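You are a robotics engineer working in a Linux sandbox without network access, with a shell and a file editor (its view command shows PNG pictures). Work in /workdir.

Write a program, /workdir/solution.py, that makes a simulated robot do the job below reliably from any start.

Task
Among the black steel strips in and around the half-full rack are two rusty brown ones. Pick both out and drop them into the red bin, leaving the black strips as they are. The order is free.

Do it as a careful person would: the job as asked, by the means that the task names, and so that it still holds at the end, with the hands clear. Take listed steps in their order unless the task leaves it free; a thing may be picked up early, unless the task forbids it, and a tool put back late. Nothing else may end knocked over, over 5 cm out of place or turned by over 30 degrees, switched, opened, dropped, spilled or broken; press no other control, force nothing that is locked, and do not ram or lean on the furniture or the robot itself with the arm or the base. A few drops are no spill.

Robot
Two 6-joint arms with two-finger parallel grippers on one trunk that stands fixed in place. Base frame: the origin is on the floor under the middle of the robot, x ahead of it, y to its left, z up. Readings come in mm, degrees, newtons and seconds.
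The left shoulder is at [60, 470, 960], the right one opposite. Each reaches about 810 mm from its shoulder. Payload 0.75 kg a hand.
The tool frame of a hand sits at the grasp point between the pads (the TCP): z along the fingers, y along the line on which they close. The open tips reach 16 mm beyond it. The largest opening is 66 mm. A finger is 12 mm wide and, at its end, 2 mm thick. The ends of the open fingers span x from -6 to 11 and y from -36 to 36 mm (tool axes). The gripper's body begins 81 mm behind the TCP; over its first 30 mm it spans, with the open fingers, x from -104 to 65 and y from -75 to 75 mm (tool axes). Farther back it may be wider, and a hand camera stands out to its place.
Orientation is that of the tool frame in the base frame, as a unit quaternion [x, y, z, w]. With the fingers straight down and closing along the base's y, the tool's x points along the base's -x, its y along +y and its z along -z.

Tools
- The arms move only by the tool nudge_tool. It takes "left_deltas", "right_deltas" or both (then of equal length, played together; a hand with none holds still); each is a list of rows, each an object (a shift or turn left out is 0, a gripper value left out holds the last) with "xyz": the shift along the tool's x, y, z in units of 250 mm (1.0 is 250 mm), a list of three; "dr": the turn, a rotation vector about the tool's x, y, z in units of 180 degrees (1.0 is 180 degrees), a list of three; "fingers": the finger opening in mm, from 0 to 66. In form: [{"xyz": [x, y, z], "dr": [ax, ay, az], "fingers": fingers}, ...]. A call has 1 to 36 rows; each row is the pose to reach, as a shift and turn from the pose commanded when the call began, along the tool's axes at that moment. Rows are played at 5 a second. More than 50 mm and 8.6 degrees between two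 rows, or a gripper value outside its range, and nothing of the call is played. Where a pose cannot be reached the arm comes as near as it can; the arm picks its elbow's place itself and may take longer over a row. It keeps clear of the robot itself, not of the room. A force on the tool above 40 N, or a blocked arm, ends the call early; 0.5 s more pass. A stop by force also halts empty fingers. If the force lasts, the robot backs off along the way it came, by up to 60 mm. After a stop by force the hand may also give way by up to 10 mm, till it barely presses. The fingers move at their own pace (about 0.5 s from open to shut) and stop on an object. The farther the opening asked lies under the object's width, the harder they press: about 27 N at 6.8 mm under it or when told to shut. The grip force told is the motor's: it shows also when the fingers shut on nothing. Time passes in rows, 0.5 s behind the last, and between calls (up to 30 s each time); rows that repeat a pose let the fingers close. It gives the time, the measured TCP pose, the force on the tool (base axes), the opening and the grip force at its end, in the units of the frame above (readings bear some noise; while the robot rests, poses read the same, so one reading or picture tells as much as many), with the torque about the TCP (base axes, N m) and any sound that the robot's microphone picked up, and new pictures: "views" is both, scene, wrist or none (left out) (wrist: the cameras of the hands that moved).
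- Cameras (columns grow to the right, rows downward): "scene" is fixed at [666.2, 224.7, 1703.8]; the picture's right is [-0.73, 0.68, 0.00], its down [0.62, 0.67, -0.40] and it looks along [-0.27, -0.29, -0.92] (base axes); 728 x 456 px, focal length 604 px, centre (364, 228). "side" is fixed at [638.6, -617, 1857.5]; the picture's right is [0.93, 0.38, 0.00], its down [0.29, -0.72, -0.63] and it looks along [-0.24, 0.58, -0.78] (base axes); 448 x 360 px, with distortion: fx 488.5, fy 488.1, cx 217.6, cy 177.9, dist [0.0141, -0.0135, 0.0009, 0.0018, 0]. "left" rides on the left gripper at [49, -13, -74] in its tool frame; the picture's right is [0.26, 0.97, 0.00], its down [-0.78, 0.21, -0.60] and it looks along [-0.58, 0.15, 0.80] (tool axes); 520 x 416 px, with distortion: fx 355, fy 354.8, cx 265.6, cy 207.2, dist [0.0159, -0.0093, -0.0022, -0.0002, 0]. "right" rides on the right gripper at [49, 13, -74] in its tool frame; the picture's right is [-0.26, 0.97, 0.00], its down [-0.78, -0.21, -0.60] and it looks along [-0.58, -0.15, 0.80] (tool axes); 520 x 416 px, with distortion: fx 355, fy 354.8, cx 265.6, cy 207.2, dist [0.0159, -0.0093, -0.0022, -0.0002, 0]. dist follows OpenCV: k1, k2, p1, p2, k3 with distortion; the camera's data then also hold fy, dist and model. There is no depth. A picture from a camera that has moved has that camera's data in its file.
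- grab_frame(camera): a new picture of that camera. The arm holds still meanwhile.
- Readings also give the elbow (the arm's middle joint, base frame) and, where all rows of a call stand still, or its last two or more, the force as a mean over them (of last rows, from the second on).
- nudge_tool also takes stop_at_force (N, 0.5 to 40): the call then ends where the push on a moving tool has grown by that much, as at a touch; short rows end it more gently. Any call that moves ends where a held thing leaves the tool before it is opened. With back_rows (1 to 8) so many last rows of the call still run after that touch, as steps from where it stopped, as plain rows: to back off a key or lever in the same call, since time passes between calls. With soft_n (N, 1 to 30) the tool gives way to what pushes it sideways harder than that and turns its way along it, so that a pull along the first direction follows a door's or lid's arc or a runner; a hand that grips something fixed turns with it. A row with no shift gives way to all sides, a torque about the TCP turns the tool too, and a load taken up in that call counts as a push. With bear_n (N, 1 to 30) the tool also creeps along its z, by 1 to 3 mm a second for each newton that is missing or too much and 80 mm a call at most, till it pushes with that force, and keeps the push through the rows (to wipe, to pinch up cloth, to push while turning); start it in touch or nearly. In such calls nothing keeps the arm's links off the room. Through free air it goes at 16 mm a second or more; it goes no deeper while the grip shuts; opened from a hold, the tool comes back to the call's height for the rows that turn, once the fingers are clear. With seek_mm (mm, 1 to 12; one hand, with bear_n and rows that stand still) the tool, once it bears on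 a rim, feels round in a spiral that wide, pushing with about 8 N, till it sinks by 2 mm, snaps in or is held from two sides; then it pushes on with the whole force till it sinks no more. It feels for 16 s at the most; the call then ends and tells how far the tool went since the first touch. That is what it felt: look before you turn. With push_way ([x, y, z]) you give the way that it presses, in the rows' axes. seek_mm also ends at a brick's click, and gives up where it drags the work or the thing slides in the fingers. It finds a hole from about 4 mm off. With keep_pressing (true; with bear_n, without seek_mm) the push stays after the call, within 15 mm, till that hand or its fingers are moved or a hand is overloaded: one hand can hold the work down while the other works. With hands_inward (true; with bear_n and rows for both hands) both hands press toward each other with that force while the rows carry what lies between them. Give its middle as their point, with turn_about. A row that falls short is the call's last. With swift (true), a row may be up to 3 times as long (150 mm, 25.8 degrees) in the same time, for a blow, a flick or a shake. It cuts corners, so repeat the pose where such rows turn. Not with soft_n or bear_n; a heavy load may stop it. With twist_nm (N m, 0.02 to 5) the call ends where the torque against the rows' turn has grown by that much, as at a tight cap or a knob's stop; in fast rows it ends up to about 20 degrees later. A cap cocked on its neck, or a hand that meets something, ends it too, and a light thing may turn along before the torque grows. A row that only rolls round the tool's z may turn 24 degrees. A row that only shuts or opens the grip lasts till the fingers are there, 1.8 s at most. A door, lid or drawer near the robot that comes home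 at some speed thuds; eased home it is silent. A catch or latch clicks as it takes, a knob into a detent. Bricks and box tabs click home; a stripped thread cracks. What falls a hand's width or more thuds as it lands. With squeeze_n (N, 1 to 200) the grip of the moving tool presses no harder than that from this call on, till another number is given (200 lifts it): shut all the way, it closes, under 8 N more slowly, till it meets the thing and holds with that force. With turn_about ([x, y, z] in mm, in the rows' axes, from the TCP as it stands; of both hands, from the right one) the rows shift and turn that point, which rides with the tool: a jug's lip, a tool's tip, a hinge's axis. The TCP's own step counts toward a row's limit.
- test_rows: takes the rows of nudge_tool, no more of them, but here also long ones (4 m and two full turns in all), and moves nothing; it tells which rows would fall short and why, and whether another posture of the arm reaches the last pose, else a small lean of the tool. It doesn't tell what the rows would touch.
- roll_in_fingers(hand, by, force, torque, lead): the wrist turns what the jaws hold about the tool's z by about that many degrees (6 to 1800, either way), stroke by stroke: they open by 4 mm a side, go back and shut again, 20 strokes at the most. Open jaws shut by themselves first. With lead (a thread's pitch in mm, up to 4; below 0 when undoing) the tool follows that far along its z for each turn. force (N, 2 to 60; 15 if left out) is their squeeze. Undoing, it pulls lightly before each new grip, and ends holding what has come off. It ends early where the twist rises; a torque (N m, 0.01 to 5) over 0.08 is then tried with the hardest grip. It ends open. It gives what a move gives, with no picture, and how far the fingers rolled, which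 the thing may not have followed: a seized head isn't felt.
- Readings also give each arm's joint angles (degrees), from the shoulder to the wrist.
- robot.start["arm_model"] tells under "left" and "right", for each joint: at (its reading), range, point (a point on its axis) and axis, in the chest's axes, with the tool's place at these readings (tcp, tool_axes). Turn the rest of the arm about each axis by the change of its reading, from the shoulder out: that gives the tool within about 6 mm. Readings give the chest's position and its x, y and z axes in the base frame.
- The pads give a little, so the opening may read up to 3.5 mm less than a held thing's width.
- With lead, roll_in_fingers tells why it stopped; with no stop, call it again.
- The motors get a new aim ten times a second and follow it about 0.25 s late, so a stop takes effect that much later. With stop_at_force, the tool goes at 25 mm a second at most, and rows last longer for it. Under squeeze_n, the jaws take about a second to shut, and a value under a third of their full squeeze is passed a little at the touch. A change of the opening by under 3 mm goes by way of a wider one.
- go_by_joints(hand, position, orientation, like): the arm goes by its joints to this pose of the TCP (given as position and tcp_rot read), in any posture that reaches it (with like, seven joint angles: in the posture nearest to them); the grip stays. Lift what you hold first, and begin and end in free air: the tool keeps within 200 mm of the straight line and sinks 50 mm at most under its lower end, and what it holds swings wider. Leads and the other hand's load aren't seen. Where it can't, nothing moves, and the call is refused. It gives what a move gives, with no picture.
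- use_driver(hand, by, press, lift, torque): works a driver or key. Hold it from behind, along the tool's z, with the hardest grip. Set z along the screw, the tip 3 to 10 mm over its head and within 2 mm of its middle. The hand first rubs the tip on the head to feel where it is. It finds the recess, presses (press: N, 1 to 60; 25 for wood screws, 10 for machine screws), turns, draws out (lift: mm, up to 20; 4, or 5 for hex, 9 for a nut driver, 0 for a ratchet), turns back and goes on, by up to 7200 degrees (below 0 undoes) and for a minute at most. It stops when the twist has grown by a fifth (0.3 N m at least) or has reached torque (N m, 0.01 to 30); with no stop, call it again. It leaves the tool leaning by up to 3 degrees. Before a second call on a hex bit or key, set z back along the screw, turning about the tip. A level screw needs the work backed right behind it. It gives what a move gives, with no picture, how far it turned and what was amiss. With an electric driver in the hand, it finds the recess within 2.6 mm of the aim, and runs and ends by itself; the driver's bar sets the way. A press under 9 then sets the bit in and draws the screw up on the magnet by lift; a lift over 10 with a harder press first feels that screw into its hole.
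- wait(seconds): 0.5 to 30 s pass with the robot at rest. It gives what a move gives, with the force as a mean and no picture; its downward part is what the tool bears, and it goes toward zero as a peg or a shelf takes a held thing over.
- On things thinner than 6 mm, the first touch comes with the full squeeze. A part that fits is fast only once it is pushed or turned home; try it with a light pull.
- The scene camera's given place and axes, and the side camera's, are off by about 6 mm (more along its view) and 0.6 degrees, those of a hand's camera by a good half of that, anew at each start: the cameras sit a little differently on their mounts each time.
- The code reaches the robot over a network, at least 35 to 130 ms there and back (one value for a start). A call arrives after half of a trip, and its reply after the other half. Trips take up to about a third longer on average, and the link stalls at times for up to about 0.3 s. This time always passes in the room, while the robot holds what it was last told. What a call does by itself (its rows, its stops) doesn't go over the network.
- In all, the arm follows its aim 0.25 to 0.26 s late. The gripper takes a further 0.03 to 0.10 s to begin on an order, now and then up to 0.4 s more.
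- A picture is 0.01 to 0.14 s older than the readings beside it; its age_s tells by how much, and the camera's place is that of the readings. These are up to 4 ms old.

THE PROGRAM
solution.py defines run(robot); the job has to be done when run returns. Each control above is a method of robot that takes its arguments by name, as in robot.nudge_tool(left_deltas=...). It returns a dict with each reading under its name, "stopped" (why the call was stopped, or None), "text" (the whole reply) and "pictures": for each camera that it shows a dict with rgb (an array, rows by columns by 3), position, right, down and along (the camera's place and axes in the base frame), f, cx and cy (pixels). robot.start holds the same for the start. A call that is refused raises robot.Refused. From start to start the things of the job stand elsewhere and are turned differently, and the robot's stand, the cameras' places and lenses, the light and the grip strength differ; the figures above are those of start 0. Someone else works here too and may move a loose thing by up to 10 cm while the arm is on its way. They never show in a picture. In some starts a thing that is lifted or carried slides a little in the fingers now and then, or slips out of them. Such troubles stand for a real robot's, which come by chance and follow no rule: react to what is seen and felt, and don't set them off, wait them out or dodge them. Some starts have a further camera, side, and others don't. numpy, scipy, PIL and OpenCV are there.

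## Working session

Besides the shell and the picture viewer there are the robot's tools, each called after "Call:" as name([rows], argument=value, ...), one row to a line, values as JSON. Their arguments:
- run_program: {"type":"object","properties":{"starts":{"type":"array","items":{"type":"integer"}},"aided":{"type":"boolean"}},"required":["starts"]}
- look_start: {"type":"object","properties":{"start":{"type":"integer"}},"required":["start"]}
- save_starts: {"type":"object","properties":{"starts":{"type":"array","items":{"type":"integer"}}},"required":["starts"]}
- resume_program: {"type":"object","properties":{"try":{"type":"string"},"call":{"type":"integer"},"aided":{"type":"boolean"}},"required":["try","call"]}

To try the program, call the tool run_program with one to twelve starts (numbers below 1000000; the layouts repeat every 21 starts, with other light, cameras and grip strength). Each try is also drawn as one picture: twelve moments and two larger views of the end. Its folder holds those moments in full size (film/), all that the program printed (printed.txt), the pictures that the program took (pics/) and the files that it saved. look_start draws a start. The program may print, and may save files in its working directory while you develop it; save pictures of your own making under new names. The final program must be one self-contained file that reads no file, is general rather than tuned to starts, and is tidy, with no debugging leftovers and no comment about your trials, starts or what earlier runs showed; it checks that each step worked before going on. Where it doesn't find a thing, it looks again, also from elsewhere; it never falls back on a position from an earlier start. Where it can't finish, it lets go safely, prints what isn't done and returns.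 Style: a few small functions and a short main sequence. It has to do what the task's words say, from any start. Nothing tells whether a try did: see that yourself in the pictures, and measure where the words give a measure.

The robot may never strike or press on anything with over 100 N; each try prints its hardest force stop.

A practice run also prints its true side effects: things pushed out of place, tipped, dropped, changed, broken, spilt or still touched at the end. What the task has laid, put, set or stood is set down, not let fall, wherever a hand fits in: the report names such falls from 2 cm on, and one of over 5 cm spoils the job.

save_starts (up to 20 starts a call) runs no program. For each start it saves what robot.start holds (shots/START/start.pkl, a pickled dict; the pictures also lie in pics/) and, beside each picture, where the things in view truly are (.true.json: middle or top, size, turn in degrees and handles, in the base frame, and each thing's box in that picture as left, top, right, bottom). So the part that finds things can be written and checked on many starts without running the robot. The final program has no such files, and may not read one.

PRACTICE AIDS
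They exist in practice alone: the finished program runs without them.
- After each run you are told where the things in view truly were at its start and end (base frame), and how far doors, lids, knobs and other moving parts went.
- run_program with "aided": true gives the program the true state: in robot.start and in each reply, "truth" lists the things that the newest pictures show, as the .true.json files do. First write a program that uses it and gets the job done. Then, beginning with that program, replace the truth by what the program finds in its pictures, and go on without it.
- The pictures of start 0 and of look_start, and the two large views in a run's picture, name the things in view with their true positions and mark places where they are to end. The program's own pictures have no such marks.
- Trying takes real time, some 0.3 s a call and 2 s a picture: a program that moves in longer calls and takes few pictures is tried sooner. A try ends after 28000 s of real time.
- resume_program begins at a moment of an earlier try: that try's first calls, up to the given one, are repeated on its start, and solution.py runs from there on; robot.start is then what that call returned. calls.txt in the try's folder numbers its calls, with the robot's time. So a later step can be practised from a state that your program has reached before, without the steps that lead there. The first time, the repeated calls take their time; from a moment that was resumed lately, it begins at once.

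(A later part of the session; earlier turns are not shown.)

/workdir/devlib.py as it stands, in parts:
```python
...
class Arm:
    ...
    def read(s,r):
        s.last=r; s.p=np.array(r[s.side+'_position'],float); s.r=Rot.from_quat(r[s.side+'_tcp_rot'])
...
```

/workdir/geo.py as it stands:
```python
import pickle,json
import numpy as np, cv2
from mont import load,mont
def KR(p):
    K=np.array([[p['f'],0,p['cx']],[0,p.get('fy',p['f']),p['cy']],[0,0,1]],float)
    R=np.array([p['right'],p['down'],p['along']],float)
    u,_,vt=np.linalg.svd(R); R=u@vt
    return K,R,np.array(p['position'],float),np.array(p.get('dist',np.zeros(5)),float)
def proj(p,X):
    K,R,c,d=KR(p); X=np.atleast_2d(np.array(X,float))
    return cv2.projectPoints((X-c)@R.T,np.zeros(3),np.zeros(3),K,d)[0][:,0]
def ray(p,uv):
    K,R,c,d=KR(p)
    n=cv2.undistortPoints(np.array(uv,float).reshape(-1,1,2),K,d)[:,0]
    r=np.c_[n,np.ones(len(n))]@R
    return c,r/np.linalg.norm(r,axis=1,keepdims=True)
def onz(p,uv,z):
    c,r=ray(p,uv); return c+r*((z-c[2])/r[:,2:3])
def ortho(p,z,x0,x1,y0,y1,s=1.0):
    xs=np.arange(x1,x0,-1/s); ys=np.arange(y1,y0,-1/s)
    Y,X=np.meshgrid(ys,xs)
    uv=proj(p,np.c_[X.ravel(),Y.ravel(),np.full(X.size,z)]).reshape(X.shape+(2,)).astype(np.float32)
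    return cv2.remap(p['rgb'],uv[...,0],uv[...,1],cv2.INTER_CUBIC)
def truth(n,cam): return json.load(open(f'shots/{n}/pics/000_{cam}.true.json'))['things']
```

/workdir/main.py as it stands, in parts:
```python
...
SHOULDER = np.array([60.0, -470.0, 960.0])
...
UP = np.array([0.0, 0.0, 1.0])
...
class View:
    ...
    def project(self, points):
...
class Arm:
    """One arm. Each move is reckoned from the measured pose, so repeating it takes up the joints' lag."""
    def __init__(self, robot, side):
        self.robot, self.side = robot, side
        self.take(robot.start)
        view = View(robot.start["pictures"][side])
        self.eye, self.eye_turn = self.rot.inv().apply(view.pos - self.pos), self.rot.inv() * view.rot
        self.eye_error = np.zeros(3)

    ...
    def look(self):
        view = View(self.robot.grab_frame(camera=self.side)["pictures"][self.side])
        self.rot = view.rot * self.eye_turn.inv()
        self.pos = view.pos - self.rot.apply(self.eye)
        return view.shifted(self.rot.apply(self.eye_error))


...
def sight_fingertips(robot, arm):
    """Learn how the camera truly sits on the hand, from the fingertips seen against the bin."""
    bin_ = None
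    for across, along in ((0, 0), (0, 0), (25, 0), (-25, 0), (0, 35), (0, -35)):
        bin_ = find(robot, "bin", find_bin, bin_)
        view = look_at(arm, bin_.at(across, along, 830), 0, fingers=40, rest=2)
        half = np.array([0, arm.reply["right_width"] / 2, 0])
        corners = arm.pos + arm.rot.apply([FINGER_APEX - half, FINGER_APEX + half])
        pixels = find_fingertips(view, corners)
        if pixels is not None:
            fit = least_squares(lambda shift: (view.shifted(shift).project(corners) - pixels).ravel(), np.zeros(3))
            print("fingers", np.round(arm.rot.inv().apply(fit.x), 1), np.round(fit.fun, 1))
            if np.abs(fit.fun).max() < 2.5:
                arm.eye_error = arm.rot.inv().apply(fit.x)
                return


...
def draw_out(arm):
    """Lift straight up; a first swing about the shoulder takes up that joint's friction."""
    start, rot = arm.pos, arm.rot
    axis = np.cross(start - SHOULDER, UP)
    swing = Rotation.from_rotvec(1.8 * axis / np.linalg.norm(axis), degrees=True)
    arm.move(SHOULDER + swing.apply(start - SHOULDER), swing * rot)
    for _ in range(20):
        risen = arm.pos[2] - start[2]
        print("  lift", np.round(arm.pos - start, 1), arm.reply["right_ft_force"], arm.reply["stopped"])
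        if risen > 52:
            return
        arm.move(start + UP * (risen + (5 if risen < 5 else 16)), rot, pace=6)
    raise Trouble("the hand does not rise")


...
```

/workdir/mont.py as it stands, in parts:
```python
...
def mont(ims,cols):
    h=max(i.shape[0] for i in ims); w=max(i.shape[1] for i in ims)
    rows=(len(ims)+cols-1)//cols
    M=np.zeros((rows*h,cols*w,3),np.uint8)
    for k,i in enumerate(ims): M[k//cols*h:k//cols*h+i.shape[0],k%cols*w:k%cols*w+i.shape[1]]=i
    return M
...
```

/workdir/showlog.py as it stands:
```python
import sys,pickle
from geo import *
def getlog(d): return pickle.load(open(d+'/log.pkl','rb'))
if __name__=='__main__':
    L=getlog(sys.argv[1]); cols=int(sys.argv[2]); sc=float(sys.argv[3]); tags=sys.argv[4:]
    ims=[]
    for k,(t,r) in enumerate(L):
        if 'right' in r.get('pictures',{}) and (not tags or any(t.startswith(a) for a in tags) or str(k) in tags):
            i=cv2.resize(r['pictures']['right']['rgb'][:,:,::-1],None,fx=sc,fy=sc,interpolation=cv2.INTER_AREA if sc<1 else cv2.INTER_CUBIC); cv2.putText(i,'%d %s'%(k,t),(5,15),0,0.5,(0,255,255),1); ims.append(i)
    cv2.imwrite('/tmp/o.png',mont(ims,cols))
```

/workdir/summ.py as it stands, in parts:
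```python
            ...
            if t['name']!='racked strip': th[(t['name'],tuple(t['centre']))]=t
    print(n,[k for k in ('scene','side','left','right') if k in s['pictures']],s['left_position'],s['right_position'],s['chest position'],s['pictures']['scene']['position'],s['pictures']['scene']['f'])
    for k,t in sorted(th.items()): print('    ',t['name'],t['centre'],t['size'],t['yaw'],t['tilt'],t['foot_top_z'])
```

Call:
run_program(starts=[4,5,7,8,9,10,12,13], aided=true)

```text
start 4: the program ran to its end; ended at 87 s after 79 calls; force stops 0; side effects: none; picture: runs/009_start4/film.png
truly, at the start (base frame, mm): rusty strip middle [310.0, 82.0, 788.0], turned 67.0 degrees; reject bin middle [553.0, 19.0, 802.0], turned 10.0 degrees; rusty strip middle [313.0, -48.0, 788.0], turned 127.0 degrees; racked strip middle [279.0, -91.0, 788.0], turned 42.0 degrees; racked strip middle [288.0, -92.0, 788.0], turned -80.0 degrees; racked strip middle [272.0, -82.0, 788.0], turned 154.0 degrees; racked strip middle [282.0, -82.0, 788.0], turned 164.0 degrees; racked strip middle [298.0, -91.0, 788.0], turned 109.0 degrees; racked strip middle [293.0, -82.0, 788.0], turned 92.0 degrees; racked strip middle [279.0, -75.0, 788.0], turned -34.0 degrees; racked strip middle [307.0, -91.0, 788.0], turned 143.0 degrees; racked strip middle [289.0, -74.0, 788.0], turned 20.0 degrees; racked strip middle [304.0, -83.0, 788.0], turned -1.0 degrees; racked strip middle [298.0, -75.0, 788.0], turned -125.0 degrees; racked strip middle [272.0, -66.0, 788.0], turned -166.0 degrees; racked strip middle [319.0, -92.0, 788.0], turned 11.0 degrees
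truly, at the end (base frame, mm): rusty strip middle [516.0, -32.0, 750.0], turned -75.0 degrees; reject bin middle [553.0, 19.0, 802.0], turned 10.0 degrees; rusty strip middle [527.0, -27.0, 746.0], turned -125.0 degrees; plastic cup middle [700.0, -120.0, 776.0], turned -90.0 degrees; bottle cap middle [783.0, 37.0, 819.0], turned -120.0 degrees; racked strip middle [379.0, -7.0, 788.0], turned -89.0 degrees; racked strip middle [379.0, 11.0, 788.0], turned 81.0 degrees; racked strip middle [378.0, -24.0, 787.0], turned 26.0 degrees; racked strip middle [380.0, 28.0, 787.0], turned 170.0 degrees; rag middle [718.0, 56.0, 757.0], its own corners [[747.0, 21.0, 753.0], [688.0, 29.0, 747.0], [686.0, 3.0, 749.0], [713.0, -18.0, 743.0]], 22% lying open; racked strip middle [378.0, -40.0, 788.0], turned 153.0 degrees; racked strip middle [374.0, -15.0, 788.0], turned 82.0 degrees; racked strip middle [373.0, 4.0, 788.0], turned 128.0 degrees; racked strip middle [374.0, 20.0, 788.0], turned 72.0 degrees; racked strip middle [378.0, -57.0, 788.0], turned -75.0 degrees; racked strip middle [379.0, 47.0, 788.0], turned -35.0 degrees

start 5: the program ran to its end; ended at 81 s after 77 calls; force stops 0; side effects: none; picture: runs/009_start5/film.png
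truly, at the start (base frame, mm): rusty strip middle [310.0, 82.0, 788.0], turned 67.0 degrees; reject bin middle [507.0, -67.0, 802.0], turned 177.0 degrees; rusty strip middle [313.0, -48.0, 788.0], turned 127.0 degrees; racked strip middle [368.0, -91.0, 788.0], turned 95.0 degrees; racked strip middle [378.0, -91.0, 788.0], turned 109.0 degrees; racked strip middle [358.0, -91.0, 788.0], turned 73.0 degrees; racked strip middle [349.0, -92.0, 788.0], turned 13.0 degrees; racked strip middle [338.0, -91.0, 788.0], turned 125.0 degrees; racked strip middle [329.0, -93.0, 788.0], turned -54.0 degrees; racked strip middle [374.0, -83.0, 788.0], turned 14.0 degrees; racked strip middle [354.0, -84.0, 788.0], turned -5.0 degrees; racked strip middle [363.0, -83.0, 788.0], turned 116.0 degrees; racked strip middle [319.0, -92.0, 788.0], turned 11.0 degrees; racked strip middle [344.0, -83.0, 788.0], turned 8.0 degrees; racked strip middle [334.0, -83.0, 788.0], turned 16.0 degrees; racked strip middle [307.0, -91.0, 788.0], turned 143.0 degrees
truly, at the end (base frame, mm): rusty strip middle [523.0, -57.0, 747.0], turned 160.0 degrees; reject bin middle [507.0, -67.0, 802.0], turned 177.0 degrees; rusty strip middle [507.0, -60.0, 745.0], turned -126.0 degrees; racked strip middle [378.0, -40.0, 788.0], turned 153.0 degrees; racked strip middle [378.0, -57.0, 788.0], turned -72.0 degrees; racked strip middle [378.0, -23.0, 787.0], turned 26.0 degrees; racked strip middle [379.0, -7.0, 788.0], turned -89.0 degrees; racked strip middle [377.0, -75.0, 788.0], turned 19.0 degrees; racked strip middle [373.0, -48.0, 788.0], turned 95.0 degrees; racked strip middle [373.0, -31.0, 788.0], turned 158.0 degrees; racked strip middle [374.0, -13.0, 788.0], turned 84.0 degrees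; racked strip middle [373.0, -65.0, 788.0], turned -54.0 degrees; racked strip middle [378.0, -91.0, 788.0], turned 109.0 degrees; racked strip middle [379.0, 13.0, 788.0], turned 80.0 degrees; racked strip middle [367.0, -40.0, 788.0], turned -178.0 degrees; racked strip middle [372.0, -84.0, 788.0], turned 21.0 degrees

start 7: the program ran to its end; ended at 84 s after 74 calls; force stops 0; side effects: none; picture: runs/009_start7/film.png
truly, at the start (base frame, mm): rusty strip middle [310.0, 132.0, 788.0], turned 67.0 degrees; reject bin middle [568.0, 87.0, 802.0], turned -175.0 degrees; rusty strip middle [313.0, 2.0, 788.0], turned 127.0 degrees; racked strip middle [288.0, -42.0, 788.0], turned -80.0 degrees; racked strip middle [279.0, -41.0, 788.0], turned 42.0 degrees; racked strip middle [298.0, -41.0, 788.0], turned 109.0 degrees; racked strip middle [307.0, -41.0, 788.0], turned 143.0 degrees; racked strip middle [282.0, -33.0, 788.0], turned 164.0 degrees; racked strip middle [293.0, -32.0, 788.0], turned 92.0 degrees; racked strip middle [272.0, -32.0, 788.0], turned 154.0 degrees; racked strip middle [304.0, -33.0, 788.0], turned -1.0 degrees; racked strip middle [319.0, -42.0, 788.0], turned 11.0 degrees; racked strip middle [314.0, -34.0, 788.0], turned -40.0 degrees; racked strip middle [298.0, -25.0, 788.0], turned -125.0 degrees; racked strip middle [289.0, -24.0, 788.0], turned 20.0 degrees; racked strip middle [329.0, -43.0, 788.0], turned -54.0 degrees
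truly, at the end (base frame, mm): rusty strip middle [519.0, 14.0, 745.0], turned -84.0 degrees; reject bin middle [568.0, 87.0, 802.0], turned -175.0 degrees; rusty strip middle [542.0, 55.0, 746.0], turned -113.0 degrees; racked strip middle [379.0, 43.0, 788.0], turned -89.0 degrees; racked strip middle [379.0, 62.0, 788.0], turned 80.0 degrees; racked strip middle [378.0, 26.0, 787.0], turned 22.0 degrees; racked strip middle [378.0, 10.0, 788.0], turned 153.0 degrees; racked strip middle [380.0, 78.0, 787.0], turned 109.0 degrees; racked strip middle [374.0, 37.0, 788.0], turned 84.0 degrees; racked strip middle [373.0, 54.0, 788.0], turned 128.0 degrees; racked strip middle [378.0, -7.0, 788.0], turned -73.0 degrees; racked strip middle [369.0, 45.0, 788.0], turned 82.0 degrees; plastic cup middle [700.0, -70.0, 776.0], turned -90.0 degrees; racked strip middle [368.0, 27.0, 788.0], turned 177.0 degrees; racked strip middle [368.0, 62.0, 787.0], turned -2.0 degrees; racked strip middle [379.0, 113.0, 788.0], turned 175.0 degrees

start 8: the program ran to its end; ended at 91 s after 90 calls; force stops 1, the hardest at 40 N; side effects: none; picture: runs/009_start8/film.png
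truly, at the start (base frame, mm): rusty strip middle [311.0, 79.0, 787.0], turned -20.0 degrees; reject bin middle [537.0, 103.0, 802.0], turned -16.0 degrees; rusty strip middle [315.0, -51.0, 787.0], turned -20.0 degrees; racked strip middle [283.0, -67.0, 787.0], turned 31.0 degrees; racked strip middle [288.0, -75.0, 788.0], turned 21.0 degrees; racked strip middle [276.0, -66.0, 788.0], turned -103.0 degrees; racked strip middle [278.0, -74.0, 788.0], turned -34.0 degrees; racked strip middle [294.0, -66.0, 788.0], turned -83.0 degrees; racked strip middle [279.0, -57.0, 788.0], turned -37.0 degrees; racked strip middle [300.0, -74.0, 787.0], turned -20.0 degrees; racked strip middle [284.0, -50.0, 787.0], turned 32.0 degrees; racked strip middle [284.0, -85.0, 788.0], turned -121.0 degrees; racked strip middle [275.0, -84.0, 787.0], turned -20.0 degrees; racked strip middle [275.0, -50.0, 787.0], turned -20.0 degrees; racked strip middle [294.0, -85.0, 787.0], turned -20.0 degrees; racked strip middle [289.0, -92.0, 788.0], turned -82.0 degrees
truly, at the end (base frame, mm): rusty strip middle [484.0, 65.0, 747.0], turned 90.0 degrees; reject bin middle [537.0, 103.0, 802.0], turned -16.0 degrees; rusty strip middle [519.0, 37.0, 745.0], turned -171.0 degrees; racked strip middle [328.0, 140.0, 787.0], turned -21.0 degrees; racked strip middle [318.0, 142.0, 788.0], turned -49.0 degrees; racked strip middle [322.0, 150.0, 787.0], turned -66.0 degrees; racked strip middle [324.0, 131.0, 787.0], turned -21.0 degrees; racked strip middle [333.0, 133.0, 787.0], turned -83.0 degrees; racked strip middle [332.0, 150.0, 787.0], turned -27.0 degrees; racked strip middle [337.0, 140.0, 787.0], turned -7.0 degrees; racked strip middle [312.0, 149.0, 787.0], turned -8.0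 degrees; racked strip middle [312.0, 132.0, 787.0], turned -25.0 degrees; racked strip middle [307.0, 141.0, 788.0], turned -12.0 degrees; racked strip middle [327.0, 158.0, 787.0], turned -25.0 degrees; racked strip middle [317.0, 157.0, 787.0], turned -25.0 degrees; racked strip middle [319.0, 124.0, 787.0], turned -113.0 degrees

start 9: the program ran to its end; ended at 78 s after 72 calls; force stops 0; side effects: none; picture: runs/009_start9/film.png
truly, at the start (base frame, mm): reject bin middle [510.0, 0.0, 802.0], turned 0.0 degrees; rusty strip middle [313.0, -98.0, 788.0], turned 127.0 degrees; racked strip middle [307.0, -141.0, 788.0], turned 143.0 degrees; racked strip middle [298.0, -141.0, 788.0], turned 109.0 degrees; racked strip middle [319.0, -142.0, 788.0], turned 11.0 degrees; racked strip middle [329.0, -143.0, 788.0], turned -54.0 degrees; racked strip middle [314.0, -134.0, 788.0], turned -40.0 degrees; racked strip middle [304.0, -133.0, 788.0], turned -1.0 degrees; racked strip middle [322.0, -133.0, 788.0], turned -165.0 degrees; racked strip middle [293.0, -132.0, 788.0], turned 92.0 degrees; racked strip middle [338.0, -141.0, 788.0], turned 125.0 degrees; racked strip middle [298.0, -125.0, 788.0], turned -125.0 degrees; racked strip middle [334.0, -133.0, 788.0], turned 16.0 degrees; racked strip middle [327.0, -124.0, 788.0], turned 157.0 degrees; racked strip middle [349.0, -142.0, 788.0], turned 13.0 degrees; racked strip middle [344.0, -133.0, 788.0], turned 8.0 degrees
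truly, at the end (base frame, mm): rusty strip middle [479.0, -36.0, 745.0], turned -124.0 degrees; reject bin middle [510.0, 0.0, 802.0], turned 0.0 degrees; rusty strip middle [484.0, -54.0, 745.0], turned -127.0 degrees; racked strip middle [379.0, -3.0, 788.0], turned -31.0 degrees; racked strip middle [380.0, -22.0, 787.0], turned 108.0 degrees; racked strip middle [379.0, 14.0, 788.0], turned 175.0 degrees; racked strip middle [379.0, -37.0, 788.0], turned 79.0 degrees; racked strip middle [379.0, 32.0, 787.0], turned 13.0 degrees; racked strip middle [374.0, 4.0, 788.0], turned -110.0 degrees; racked strip middle [374.0, -11.0, 787.0], turned -21.0 degrees; racked strip middle [374.0, 21.0, 788.0], turned -113.0 degrees; racked strip middle [375.0, -29.0, 788.0], turned 64.0 degrees; racked strip middle [379.0, -57.0, 788.0], turned -90.0 degrees; racked strip middle [374.0, 39.0, 787.0], turned 93.0 degrees; racked strip middle [369.0, -3.0, 788.0], turned 133.0 degrees; racked strip middle [370.0, -22.0, 788.0], turned -71.0 degrees

start 10: the program ran to its end; ended at 83 s after 77 calls; force stops 0; side effects: none; picture: runs/009_start10/film.png
truly, at the start (base frame, mm): rusty strip middle [310.0, 132.0, 788.0], turned 67.0 degrees; reject bin middle [525.0, 104.0, 802.0], turned -178.0 degrees; rusty strip middle [313.0, 2.0, 788.0], turned 127.0 degrees; racked strip middle [288.0, -42.0, 788.0], turned -80.0 degrees; racked strip middle [298.0, -41.0, 788.0], turned 109.0 degrees; racked strip middle [279.0, -41.0, 788.0], turned 42.0 degrees; racked strip middle [293.0, -32.0, 788.0], turned 92.0 degrees; racked strip middle [282.0, -33.0, 788.0], turned 164.0 degrees; racked strip middle [307.0, -41.0, 788.0], turned 143.0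 degrees; racked strip middle [304.0, -33.0, 788.0], turned -1.0 degrees; racked strip middle [289.0, -24.0, 788.0], turned 20.0 degrees; racked strip middle [298.0, -25.0, 788.0], turned -125.0 degrees; racked strip middle [272.0, -32.0, 788.0], turned 154.0 degrees; racked strip middle [279.0, -25.0, 788.0], turned -34.0 degrees; racked strip middle [314.0, -34.0, 788.0], turned -40.0 degrees; racked strip middle [294.0, -17.0, 788.0], turned -79.0 degrees
truly, at the end (base frame, mm): rusty strip middle [507.0, 34.0, 745.0], turned -110.0 degrees; reject bin middle [525.0, 104.0, 802.0], turned -178.0 degrees; rusty strip middle [501.0, 61.0, 746.0], turned -117.0 degrees; racked strip middle [379.0, 62.0, 788.0], turned 80.0 degrees; racked strip middle [379.0, 43.0, 788.0], turned -89.0 degrees; racked strip middle [380.0, 78.0, 787.0], turned 105.0 degrees; racked strip middle [378.0, 26.0, 788.0], turned 20.0 degrees; racked strip middle [375.0, 71.0, 788.0], turned 64.0 degrees; racked strip middle [379.0, 97.0, 788.0], turned -40.0 degrees; racked strip middle [373.0, 54.0, 788.0], turned 128.0 degrees; racked strip middle [374.0, 37.0, 788.0], turned 84.0 degrees; racked strip middle [378.0, 10.0, 788.0], turned 153.0 degrees; racked strip middle [374.0, 89.0, 787.0], turned -33.0 degrees; racked strip middle [369.0, 45.0, 788.0], turned 82.0 degrees; racked strip middle [373.0, 19.0, 788.0], turned 158.0 degrees; racked strip middle [370.0, 78.0, 788.0], turned -70.0 degrees

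start 12: the program ran to its end; ended at 80 s after 76 calls; force stops 0; side effects: none; picture: runs/009_start12/film.png
truly, at the start (base frame, mm): rusty strip middle [360.0, 82.0, 788.0], turned 67.0 degrees; reject bin middle [583.0, 88.0, 802.0], turned -19.0 degrees; rusty strip middle [363.0, -48.0, 788.0], turned 127.0 degrees; racked strip middle [338.0, -92.0, 788.0], turned -80.0 degrees; racked strip middle [329.0, -91.0, 788.0], turned 42.0 degrees; racked strip middle [348.0, -91.0, 788.0], turned 109.0 degrees; racked strip middle [332.0, -83.0, 788.0], turned 164.0 degrees; racked strip middle [343.0, -82.0, 788.0], turned 92.0 degrees; racked strip middle [322.0, -82.0, 788.0], turned 154.0 degrees; racked strip middle [357.0, -91.0, 788.0], turned 143.0 degrees; racked strip middle [354.0, -83.0, 788.0], turned -1.0 degrees; racked strip middle [329.0, -75.0, 788.0], turned -34.0 degrees; racked strip middle [339.0, -74.0, 788.0], turned 20.0 degrees; racked strip middle [348.0, -75.0, 788.0], turned -125.0 degrees; racked strip middle [364.0, -84.0, 788.0], turned -40.0 degrees; racked strip middle [369.0, -92.0, 788.0], turned 11.0 degrees
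truly, at the end (base frame, mm): rusty strip middle [548.0, 24.0, 747.0], turned -138.0 degrees; reject bin middle [583.0, 88.0, 802.0], turned -19.0 degrees; rusty strip middle [544.0, 1.0, 745.0], turned 144.0 degrees; racked strip middle [430.0, 28.0, 787.0], turned 170.0 degrees; racked strip middle [429.0, 47.0, 787.0], turned -35.0 degrees; racked strip middle [429.0, 63.0, 788.0], turned 175.0 degrees; racked strip middle [424.0, 39.0, 787.0], turned -119.0 degrees; racked strip middle [424.0, 54.0, 788.0], turned -109.0 degrees; racked strip middle [424.0, 19.0, 788.0], turned 74.0 degrees; racked strip middle [429.0, 81.0, 787.0], turned 29.0 degrees; racked strip middle [424.0, 71.0, 788.0], turned -112.0 degrees; racked strip middle [419.0, 30.0, 788.0], turned -76.0 degrees; racked strip middle [419.0, 47.0, 788.0], turned 133.0 degrees; racked strip middle [430.0, 99.0, 787.0], turned -94.0 degrees; racked strip middle [419.0, 64.0, 788.0], turned 167.0 degrees; racked strip middle [424.0, 89.0, 787.0], turned 59.0 degrees

start 13: the program ran to its end; ended at 78 s after 76 calls; force stops 0; side effects: none; picture: runs/009_start13/film.png
truly, at the start (base frame, mm): rusty strip middle [310.0, 32.0, 788.0], turned 67.0 degrees; reject bin middle [527.0, 32.0, 802.0], turned -6.0 degrees; rusty strip middle [313.0, -98.0, 788.0], turned 127.0 degrees; racked strip middle [276.0, 75.0, 788.0], turned -27.0 degrees; racked strip middle [280.0, 67.0, 788.0], turned 123.0 degrees; racked strip middle [286.0, 74.0, 788.0], turned -48.0 degrees; racked strip middle [280.0, 84.0, 788.0], turned -177.0 degrees; racked strip middle [290.0, 65.0, 788.0], turned -99.0 degrees; racked strip middle [284.0, 58.0, 788.0], turned -168.0 degrees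; racked strip middle [290.0, 85.0, 788.0], turned 121.0 degrees; racked strip middle [276.0, 91.0, 788.0], turned -92.0 degrees; racked strip middle [296.0, 76.0, 788.0], turned 64.0 degrees; racked strip middle [285.0, 92.0, 788.0], turned -174.0 degrees; racked strip middle [280.0, 48.0, 788.0], turned -71.0 degrees; racked strip middle [296.0, 59.0, 788.0], turned 66.0 degrees; racked strip middle [299.0, 66.0, 788.0], turned 168.0 degrees
truly, at the end (base frame, mm): rusty strip middle [455.0, -71.0, 746.0], turned -116.0 degrees; reject bin middle [495.0, -16.0, 802.0], turned -5.0 degrees; rusty strip middle [477.0, -64.0, 746.0], turned -118.0 degrees; racked strip middle [379.0, -3.0, 787.0], turned -43.0 degrees; racked strip middle [380.0, -22.0, 787.0], turned 163.0 degrees; racked strip middle [378.0, 13.0, 788.0], turned 177.0 degrees; racked strip middle [379.0, -38.0, 788.0], turned 80.0 degrees; racked strip middle [378.0, 31.0, 787.0], turned -38.0 degrees; racked strip middle [375.0, 5.0, 788.0], turned -106.0 degrees; racked strip middle [374.0, -12.0, 787.0], turned -22.0 degrees; racked strip middle [375.0, 23.0, 788.0], turned -106.0 degrees; racked strip middle [374.0, -29.0, 788.0], turned 64.0 degrees; racked strip middle [380.0, 49.0, 787.0], turned -100.0 degrees; racked strip middle [379.0, -55.0, 787.0], turned -111.0 degrees; racked strip middle [369.0, -3.0, 788.0], turned 132.0 degrees; racked strip middle [374.0, 39.0, 787.0], turned -26.0 degrees
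```

```bash
cd /workdir && cat runs/009_start8/debug.txt; for s in 4 5 7 9 10 12 13; do echo == $s; grep -E "fingers|stopped|left|COUNT|shut|no grid|TROUBLE|bin" runs/009_start$s/debug.txt | grep -v thud | tr '\n' ';'; echo; done
```

```text
[12] fingers [ 1.4 -3.   0.9] [-0.1 -0.5  0.1  0.5]
[13] rack [305. 210.] 0
[15] survey [[311.0, 81.0, 830.0], [319.0, -45.0, 830.0]]
[17] locate [314.4 -48.7 827. ] [ -2.4  -4.4 -89.9] [-0.4 -0.  -0.1]
[20] locate [313.5 -48.5 826.8] [ -1.4   0.4 -60.5] [-0.6  0.5  0. ]
[22] locate [313.5 -48.1 826.9] [ -2.    1.1 -36.2] [-0.6  0.7  0.1]
[24] locate [313.  -47.7 827.1] [  0.4   2.4 -19.9] [-0.5  0.5  0.3]
[25]   down [ 0.2 -0.9  0.1]
[27]   shut [-0.3 -1.2  0.4] 3.1
[28]   lift [-0.1  0.   0.1] [3.8, 6.0, -4.8] None
[29]   lift [-1.1 -1.1  0.2] [3.4, 6.3, -10.2] None
[30]   lift [-1.4 -1.8  2.4] [2.0, 3.5, -9.0] None
[31]   lift [-1.4 -1.5  5.7] [-0.4, -1.9, -10.2] None
[32]   lift [-0.8 -1.1 20.2] [-0.6, -3.1, -11.1] None
[33]   lift [ 0.  -0.1 35.6] [-1.8, -3.0, -10.4] None
[34]   lift [-0.2  0.7 54.2] [-0.6, -1.1, -9.9] None
[37] left []
[40] bin [498. 102. 975.] [522. 133.]
  [42 deliver] stopped=None ['heard: thud']
[46] COUNT 1
[47] rack [305. 210.] 0
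[49] survey [[312.0, 82.0, 830.0]]
[52] locate [309.5  82.2 827. ] [ -1.7   0.1 -86.9] [-0.5  0.5  0. ]
[54] locate [309.1  81.9 827.1] [ -2.8  -2.2 -60.9] [-0.6  0.8 -0.2]
[56] locate [308.9  82.7 827.5] [  0.4   0.6 -34.4] [-0.5  0.8 -0.1]
[58] locate [308.7  82.3 827.6] [  0.7   1.1 -20.8] [-0.6  0.8  0.1]
[59]   down [ 1.3 -1.2  0.1]
[61]   shut [ 0.7 -0.6  0.8] 1.0
[62]   lift [0.3 0.  0. ] [10.8, 24.1, 0.5] None
[63]   lift [ 0.3 -0.3  0.1] [9.4, 19.5, -3.6] None
[64]   lift [ 0.3 -2.6  0.2] [1.1, 0.4, -10.2] None
[65]   lift [ 0.1 -2.4  4.2] [-2.4, -5.7, -7.5] None
[66]   lift [ 0.5 -0.9  7. ] [11.4, 22.3, -5.5] None
[67]   lift [ 0.4  0.5 22.3] [10.1, 16.2, -5.9] None
[68]   lift [-0.1 -0.4 37.2] [1.2, -0.7, -9.2] None
[69]   lift [-1.9  1.3 58.3] [-2.2, -5.0, -7.8] None
[72] left [array([ -5., -54.,   2.])]
[75] bin [498. 102. 975.] [521. 133.]
  [77 deliver] stopped=None ['heard: thud']
  [80 nudge_tool] stopped=stopped in row 1 (right hand): the force on the tool passed its limit at 40 N (the readings are from after the stop); the commanded pose is now the measured one []
[80] TROUBLE the right arm was stopped: stopped in row 1 (right hand): the force on the tool passed its limit at 40 N (the readings are from after the stop); the commanded pose is now the measured one
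[86] survey []
[88] survey []
[90] survey []
== 4
[6] fingers [-3.9 -3.2 10.8] [-0.1 -0.4  0.1  0.4];[21]   shut [-0.8  2.1 -0.2] 3.2;[31] left [array([ -8., -48.,   1.])];[34] bin [557.  22. 975.] [557.  22.];[41] COUNT 1;[59]   shut [ 1.6  0.4 -0.4] 0.9;[70] left [array([ -2., -52.,   1.]), array([-33., -88.,   1.])];[73] bin [557.  22. 975.] [557.  22.];[79] COUNT 2;
== 5
[6] fingers [-4.9 -0.8  4.7] [-0.1 -0.5  0.1  0.5];[21]   shut [-1.1  1.3 -0.1] 1.1;[31] left [array([-11., -49.,  -2.])];[34] bin [500. -64. 975.] [500. -65.];[41] COUNT 1;[56]   shut [ 0.5  0.5 -1.8] 1.1;[67] left [array([ -6., -51.,  -3.])];[70] bin [500. -65. 975.] [500. -65.];[77] COUNT 2;
== 7
[5] fingers [-4.3  1.4  1.2] [-0.2 -0.6  0.1  0.6];[19]   shut [-1.1  0.1 -0.2] 1.0;[29] left [array([ -7., -48.,   2.])];[32] bin [541.  66. 975.] [562.  90.];[38] COUNT 1;[55]   shut [ 1.9  0.6 -1.7] 1.0;[65] left [array([-37., -77.,   3.])];[68] bin [541.  66. 975.] [562.  89.];[74] COUNT 2;
== 9
[5] fingers [-4.  -1.9  3.4] [-0.1 -0.3  0.1  0.3];[20]   shut [-2.1  1.2  1.9] 3.2;[29] left [array([-14., -49.,   5.])];[32] bin [518.  12. 975.] [519.  12.];[38] COUNT 1;[54]   shut [0.4 1.3 1.7] 0.8;[63] left [array([ -6., -52.,   5.]), array([-39., -81.,   5.])];[66] bin [518.  13. 975.] [520.  12.];[72] COUNT 2;
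== 10
[6] fingers [-0.3  3.6 -0.6] [-0.1 -0.5  0.1  0.5];[21]   shut [-2.9  0.2  1.6] 1.1;[31] left [array([-13., -56.,   3.])];[34] bin [515.  88. 975.] [528. 103.];[40] COUNT 1;[56]   shut [ 0.3 -0.2  1.2] 1.1;[68] left [array([-42., -77.,   3.])];[71] bin [515.  88. 975.] [528. 103.];[77] COUNT 2;
== 12
[6] fingers [-4.8 -1.7  6.3] [-0.1 -0.4  0.1  0.4];[21]   shut [-3.   1.   1.2] 3.2;[31] left [];[34] bin [553.  55. 975.] [585.  88.];[40] COUNT 1;[57]   shut [-0.5  0.9  1.2] 0.9;[67] left [array([ -8., -49.,   2.]), array([-47., -84.,   2.])];[70] bin [554.  54. 975.] [585.  88.];[76] COUNT 2;
== 13
[6] fingers [-2.2  4.7  3.8] [-0.1 -0.5  0.1  0.5];[21]   shut [-2.1 -1.9  0.2] 0.0;[31] left [array([-19., -51.,   1.])];[34] bin [520.  36. 975.] [520.  36.];[40] COUNT 1;[55]   shut [-1.1 -0.3 -0.3] 1.0;[66] left [array([-14., -51.,   0.]), array([-49., -80.,   0.])];[69] bin [486.  -4. 975.] [487.  -4.];[76] COUNT 2;
```

View /workdir/runs/009_start8/film.png

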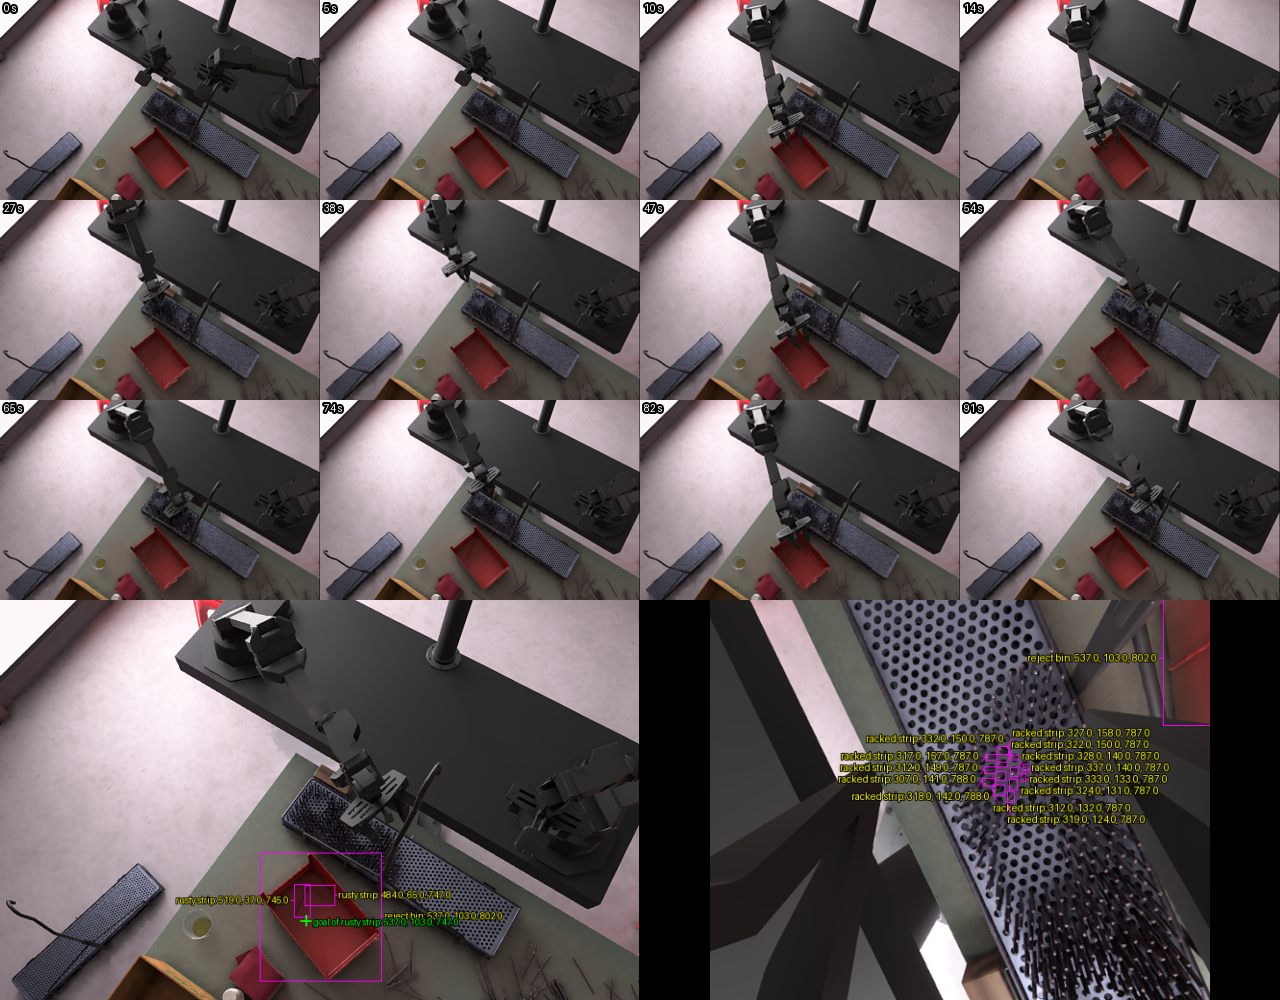

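```bash
cd /workdir && python3 - <<'E'
from showlog import *
from main import *
import re
L=getlog('runs/009_start8')
for k in list(range(4,13))+list(range(73,84)):
    t,r=L[k]
    if 'right_position' in r: print(k,t,r['right_position'],r['right_ft_force'],r['right_joint angles'],round(np.linalg.norm(np.array(r['right_position'])-200*Rotation.from_quat(r['right_tcp_rot']).apply(UP)-SHOULDER)),len(r['call'][1]['right_deltas']))
ims=[]
class Rb: pass
for s in (4,5,9,12,8):
    L=getlog('runs/009_start%d'%s); rb=Rb(); rb.start=L[0][1]; arm=Arm(rb,'right')
    txt=open('runs/009_start%d/debug.txt'%s).read(); m=re.search(r'\[(\d+)\] fingers \[(.*?)\]',txt); kf=int(m[1]); arm.eye_error=np.array(m[2].split(),float)
    ks=[kf]+[k for k,(t,r) in enumerate(L) if 'right' in r.get('pictures',{}) and t in('survey',)][:1]+[k for k,(t,r) in enumerate(L) if 'right' in r.get('pictures',{}) and t in('pick',)][:1]
    for k in ks:
        rb.grab_frame=lambda camera:L[k][1]; v=arm.look(); w=[x['right_width'] for _,x in L[:k] if 'right_width' in x][-1]
        for sg in (-1,1):
            px=v.project(arm.pos+arm.rot.apply([[6,sg*w/2,16],[-6,sg*w/2,16]])); c=np.round(px[0]).astype(int)
            i=L[k][1]['pictures']['right']['rgb'][c[1]-14:c[1]+46,c[0]-25:c[0]+25,::-1]; i=np.uint8(255*(i/255.)**0.6); i=cv2.resize(i,None,fx=4.5,fy=4.5,interpolation=cv2.INTER_CUBIC)
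            for q in px: cv2.circle(i,tuple(np.int32((q-c+[25.5,14.5])*4.5)),2,(0,255,0),-1)
            cv2.putText(i,'%d w%.0f'%(s,w),(5,15),0,0.5,(0,255,255),1); ims.append(i)
cv2.imwrite('/tmp/o.png',mont(ims[:24],6))
E
```

```text
5 sight_fingertips [510.2, 69.0, 977.9] [8.1, 8.2, 5.6] [47.1, 49.8, 0.0, 37.6, 13.8, 50.3, 160.2] 590 20
8 sight_fingertips [509.7, 70.2, 975.1] [9.8, 10.2, 5.8] [47.3, 49.9, 0.0, 38.1, 13.8, 49.7, 160.2] 589 3
11 sight_fingertips [526.8, 60.4, 978.3] [-1.0, -0.1, 3.7] [45.7, 50.4, 0.0, 37.0, 14.2, 49.3, 159.6] 590 3
74 deliver [495.6, 100.5, 994.9] [-22.7, -24.3, -4.9] [49.2, 49.2, 0.0, 39.1, 18.3, 42.6, 156.4] 588 9
76 deliver [500.4, 103.1, 912.5] [4.6, 4.4, 6.5] [49.2, 53.6, 0.0, 46.4, 22.7, 32.3, 150.7] 578 4
77 deliver [499.8, 103.4, 909.9] [-4.5, -5.4, 3.4] [49.2, 53.8, 0.0, 46.4, 23.0, 32.2, 150.7] 578 5
78 nudge_tool [500.5, 102.0, 944.3] [-6.5, -7.5, -7.4] [49.3, 53.5, 0.0, 39.1, 17.5, 41.0, 156.9] 588 3
79 nudge_tool [498.9, 104.2, 966.9] [16.3, 17.8, -2.8] [49.4, 52.3, 0.0, 37.9, 17.9, 42.0, 156.7] 589 2
80 nudge_tool [499.2, 104.5, 972.4] [2.1, 4.0, 1.2] [49.4, 51.9, 0.0, 38.0, 17.9, 41.8, 156.7] 590 2
82 nudge_tool [499.2, 104.5, 972.3] [3.0, 2.6, 0.7] [49.4, 51.9, 0.0, 38.0, 17.9, 41.7, 156.7] 589 5
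83 nudge_tool [499.2, 104.4, 972.3] [-9.9, -11.2, -4.7] [49.4, 51.9, 0.0, 38.0, 17.8, 41.8, 156.7] 589 1
```

View /tmp/o.png

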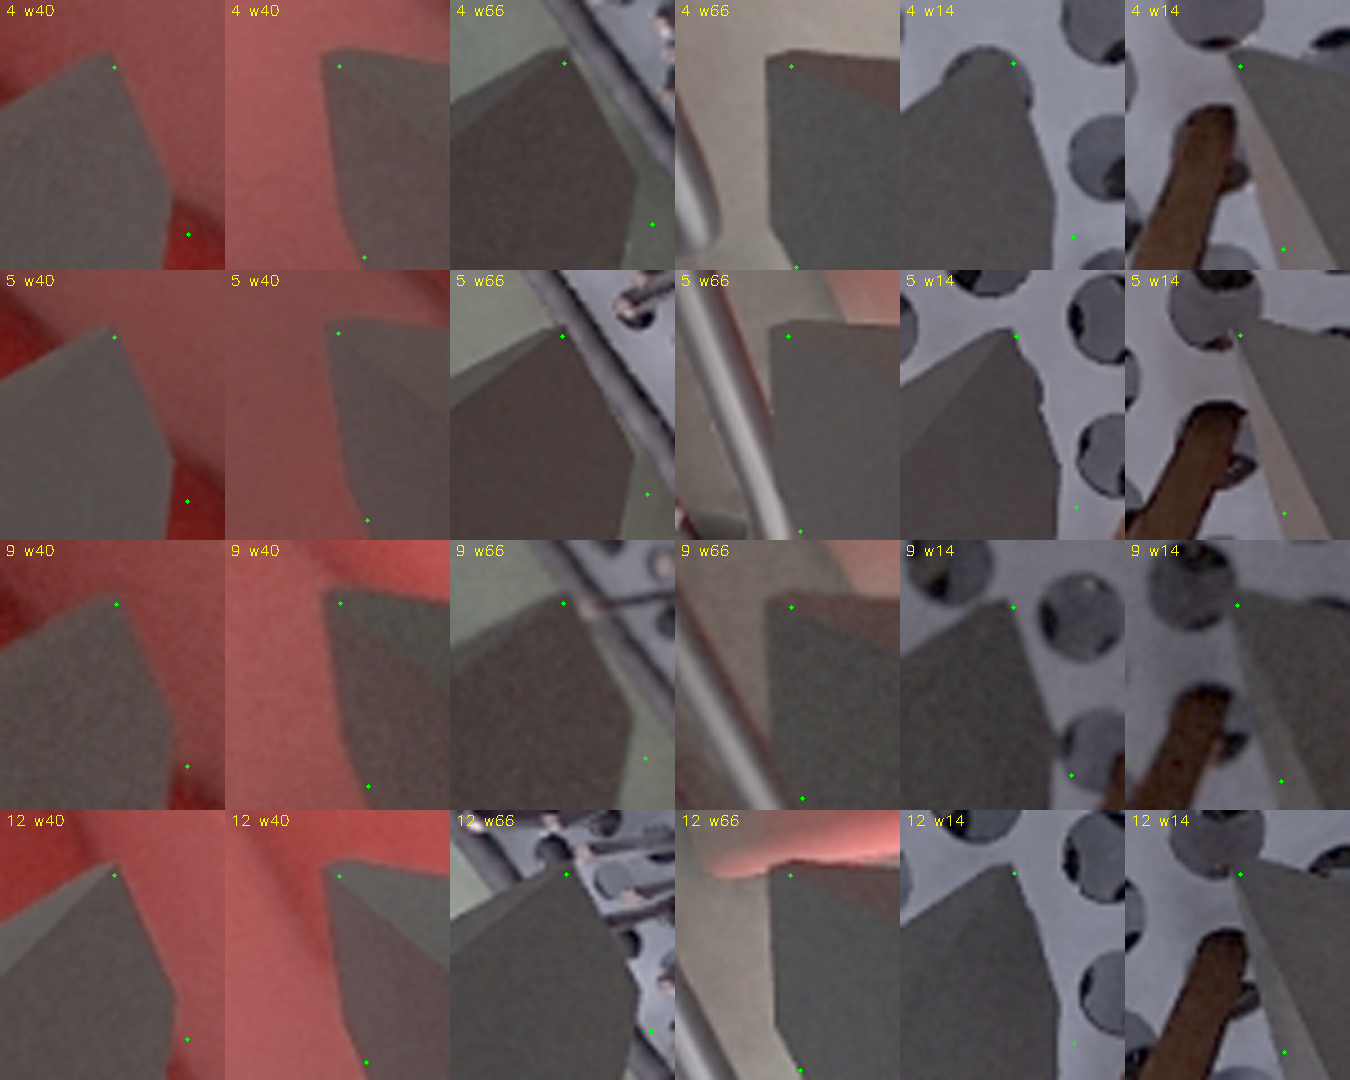

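```bash
cd /workdir && python3 - <<'E'
from showlog import *
from main import *
ims=[]
for s in (4,5,7,8,9,10,12,13):
    L=getlog('runs/009_start%d'%s)
    ks=[k for k,(t,r) in enumerate(L) if 'right' in r.get('pictures',{}) and t=='pick'][1::2]
    for k in ks:
        w=[x['right_width'] for _,x in L[:k] if 'right_width' in x][-1]
        i=L[k][1]['pictures']['right']['rgb'][0:260,150:370,::-1]; i=np.uint8(255*(i/255.)**0.7); i=cv2.resize(i,None,fx=.88,fy=.88,interpolation=cv2.INTER_AREA)
        cv2.putText(i,'%d w%.1f'%(s,w),(5,15),0,0.5,(0,255,255),1); ims.append(i)
cv2.imwrite('/tmp/o.png',mont(ims,8))
L=getlog('runs/009_start13')
for k,(t,r) in enumerate(L):
    tr=r.get('truth')
    if tr and r.get('pictures'):
        print(k,t,[ (x['centre']) for x in tr if x['name']=='reject bin'],end='; ')
E
```

```text
0 start [[527.0, 32.0, 802.0]]; 1 grab_frame [[527.0, 32.0, 802.0]]; 4 sight_fingertips [[527.0, 32.0, 802.0]]; 6 sight_fingertips [[527.0, 32.0, 802.0]]; 7 grab_frame [[527.0, 32.0, 802.0]]; 9 survey [[527.0, 32.0, 802.0]]; 11 locate [[527.0, 32.0, 802.0]]; 14 locate [[527.0, 32.0, 802.0]]; 16 locate [[527.0, 32.0, 802.0]]; 18 locate [[527.0, 32.0, 802.0]]; 20 pick [[527.0, 32.0, 802.0]]; 31 pick [[527.0, 32.0, 802.0]]; 32 deliver [[527.0, 32.0, 802.0]]; 34 deliver [[527.0, 32.0, 802.0]]; 40 grab_frame [[495.0, -16.0, 802.0]]; 41 grab_frame [[495.0, -16.0, 802.0]]; 43 survey [[495.0, -16.0, 802.0]]; 46 locate [[495.0, -16.0, 802.0]]; 48 locate [[495.0, -16.0, 802.0]]; 50 locate [[495.0, -16.0, 802.0]]; 52 locate [[495.0, -16.0, 802.0]]; 54 pick [[495.0, -16.0, 802.0]]; 66 pick [[495.0, -16.0, 802.0]]; 67 deliver [[495.0, -16.0, 802.0]]; 69 deliver [[495.0, -16.0, 802.0]]; 76 grab_frame [[495.0, -16.0, 802.0]]; 
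```

View /tmp/o.png

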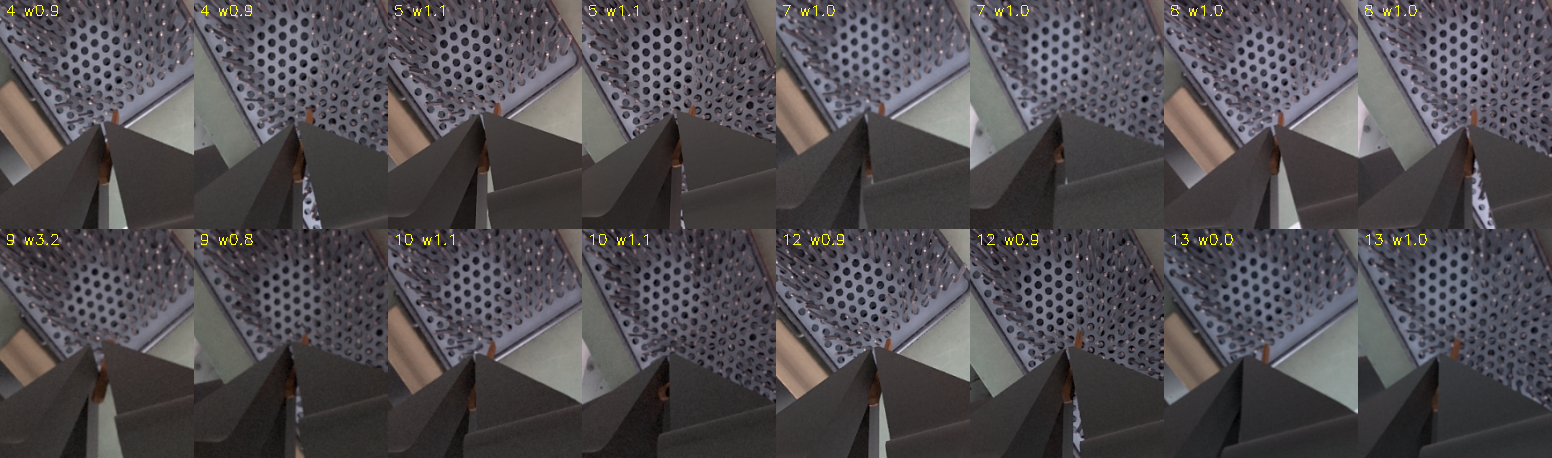

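```bash
cd /workdir && ls runs/009_start13/film; sed -n 31,43p runs/009_start13/calls.txt | tr '\n' ';'; python3 - <<'E'
from showlog import *
L=getlog('runs/009_start13')
for k in range(32,41):
    t,r=L[k]; print(k,t,r.get('time'),r.get('right_position'),r.get('right_width'),[(x['name'],x['centre']) for x in r.get('truth',[]) if x['name'] in('reject bin','rusty strip')], 'thud' in r['text'])
E
```

```text
00_0s.png
01_5s.png
02_10s.png
03_15s.png
04_27s.png
05_36s.png
06_41s.png
07_49s.png
08_59s.png
09_68s.png
10_70s.png
11_78s.png
31 32.2 s grab_frame;32 32.3 s grab_frame;33 35.9 s nudge_tool;34 36.0 s grab_frame;35 37.9 s nudge_tool;36 40.1 s nudge_tool;37 41.3 s nudge_tool;38 42.0 s nudge_tool;39 43.0 s nudge_tool;40 43.1 s grab_frame;41 43.3 s grab_frame;42 46.3 s nudge_tool;43 46.4 s grab_frame;32 deliver None None None [('rusty strip', [309.0, 31.0, 788.0]), ('reject bin', [527.0, 32.0, 802.0]), ('rusty strip', [299.0, -157.0, 946.0])] False
33 deliver 35.9 [518.5, 33.5, 984.5] 0.0 [('rusty strip', [309.0, 31.0, 788.0]), ('reject bin', [527.0, 32.0, 802.0]), ('rusty strip', [527.0, 39.0, 947.0])] False
34 deliver None None None [('rusty strip', [309.0, 31.0, 788.0]), ('reject bin', [527.0, 32.0, 802.0]), ('rusty strip', [527.0, 40.0, 947.0])] False
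35 deliver 37.9 [524.1, 35.8, 911.0] 0.0 [('rusty strip', [309.0, 31.0, 788.0]), ('reject bin', [527.0, 32.0, 802.0]), ('rusty strip', [532.0, 42.0, 874.0])] False
36 deliver 40.1 [524.4, 35.5, 909.2] 30.1 [('rusty strip', [309.0, 31.0, 788.0]), ('reject bin', [495.0, -16.0, 802.0]), ('rusty strip', [477.0, -64.0, 746.0])] False
37 nudge_tool 41.3 [523.1, 35.0, 957.3] 30.1 [('rusty strip', [309.0, 31.0, 788.0]), ('reject bin', [495.0, -16.0, 802.0]), ('rusty strip', [477.0, -64.0, 746.0])] False
38 nudge_tool 42.0 [523.7, 35.6, 965.2] 30.1 [('rusty strip', [309.0, 31.0, 788.0]), ('reject bin', [495.0, -16.0, 802.0]), ('rusty strip', [477.0, -64.0, 746.0])] False
39 nudge_tool 43.0 [540.2, 18.6, 970.4] 66.1 [('rusty strip', [309.0, 31.0, 788.0]), ('reject bin', [495.0, -16.0, 802.0]), ('rusty strip', [477.0, -64.0, 746.0])] False
40 grab_frame None None None [('rusty strip', [309.0, 31.0, 788.0]), ('reject bin', [495.0, -16.0, 802.0]), ('rusty strip', [477.0, -64.0, 746.0])] False
```

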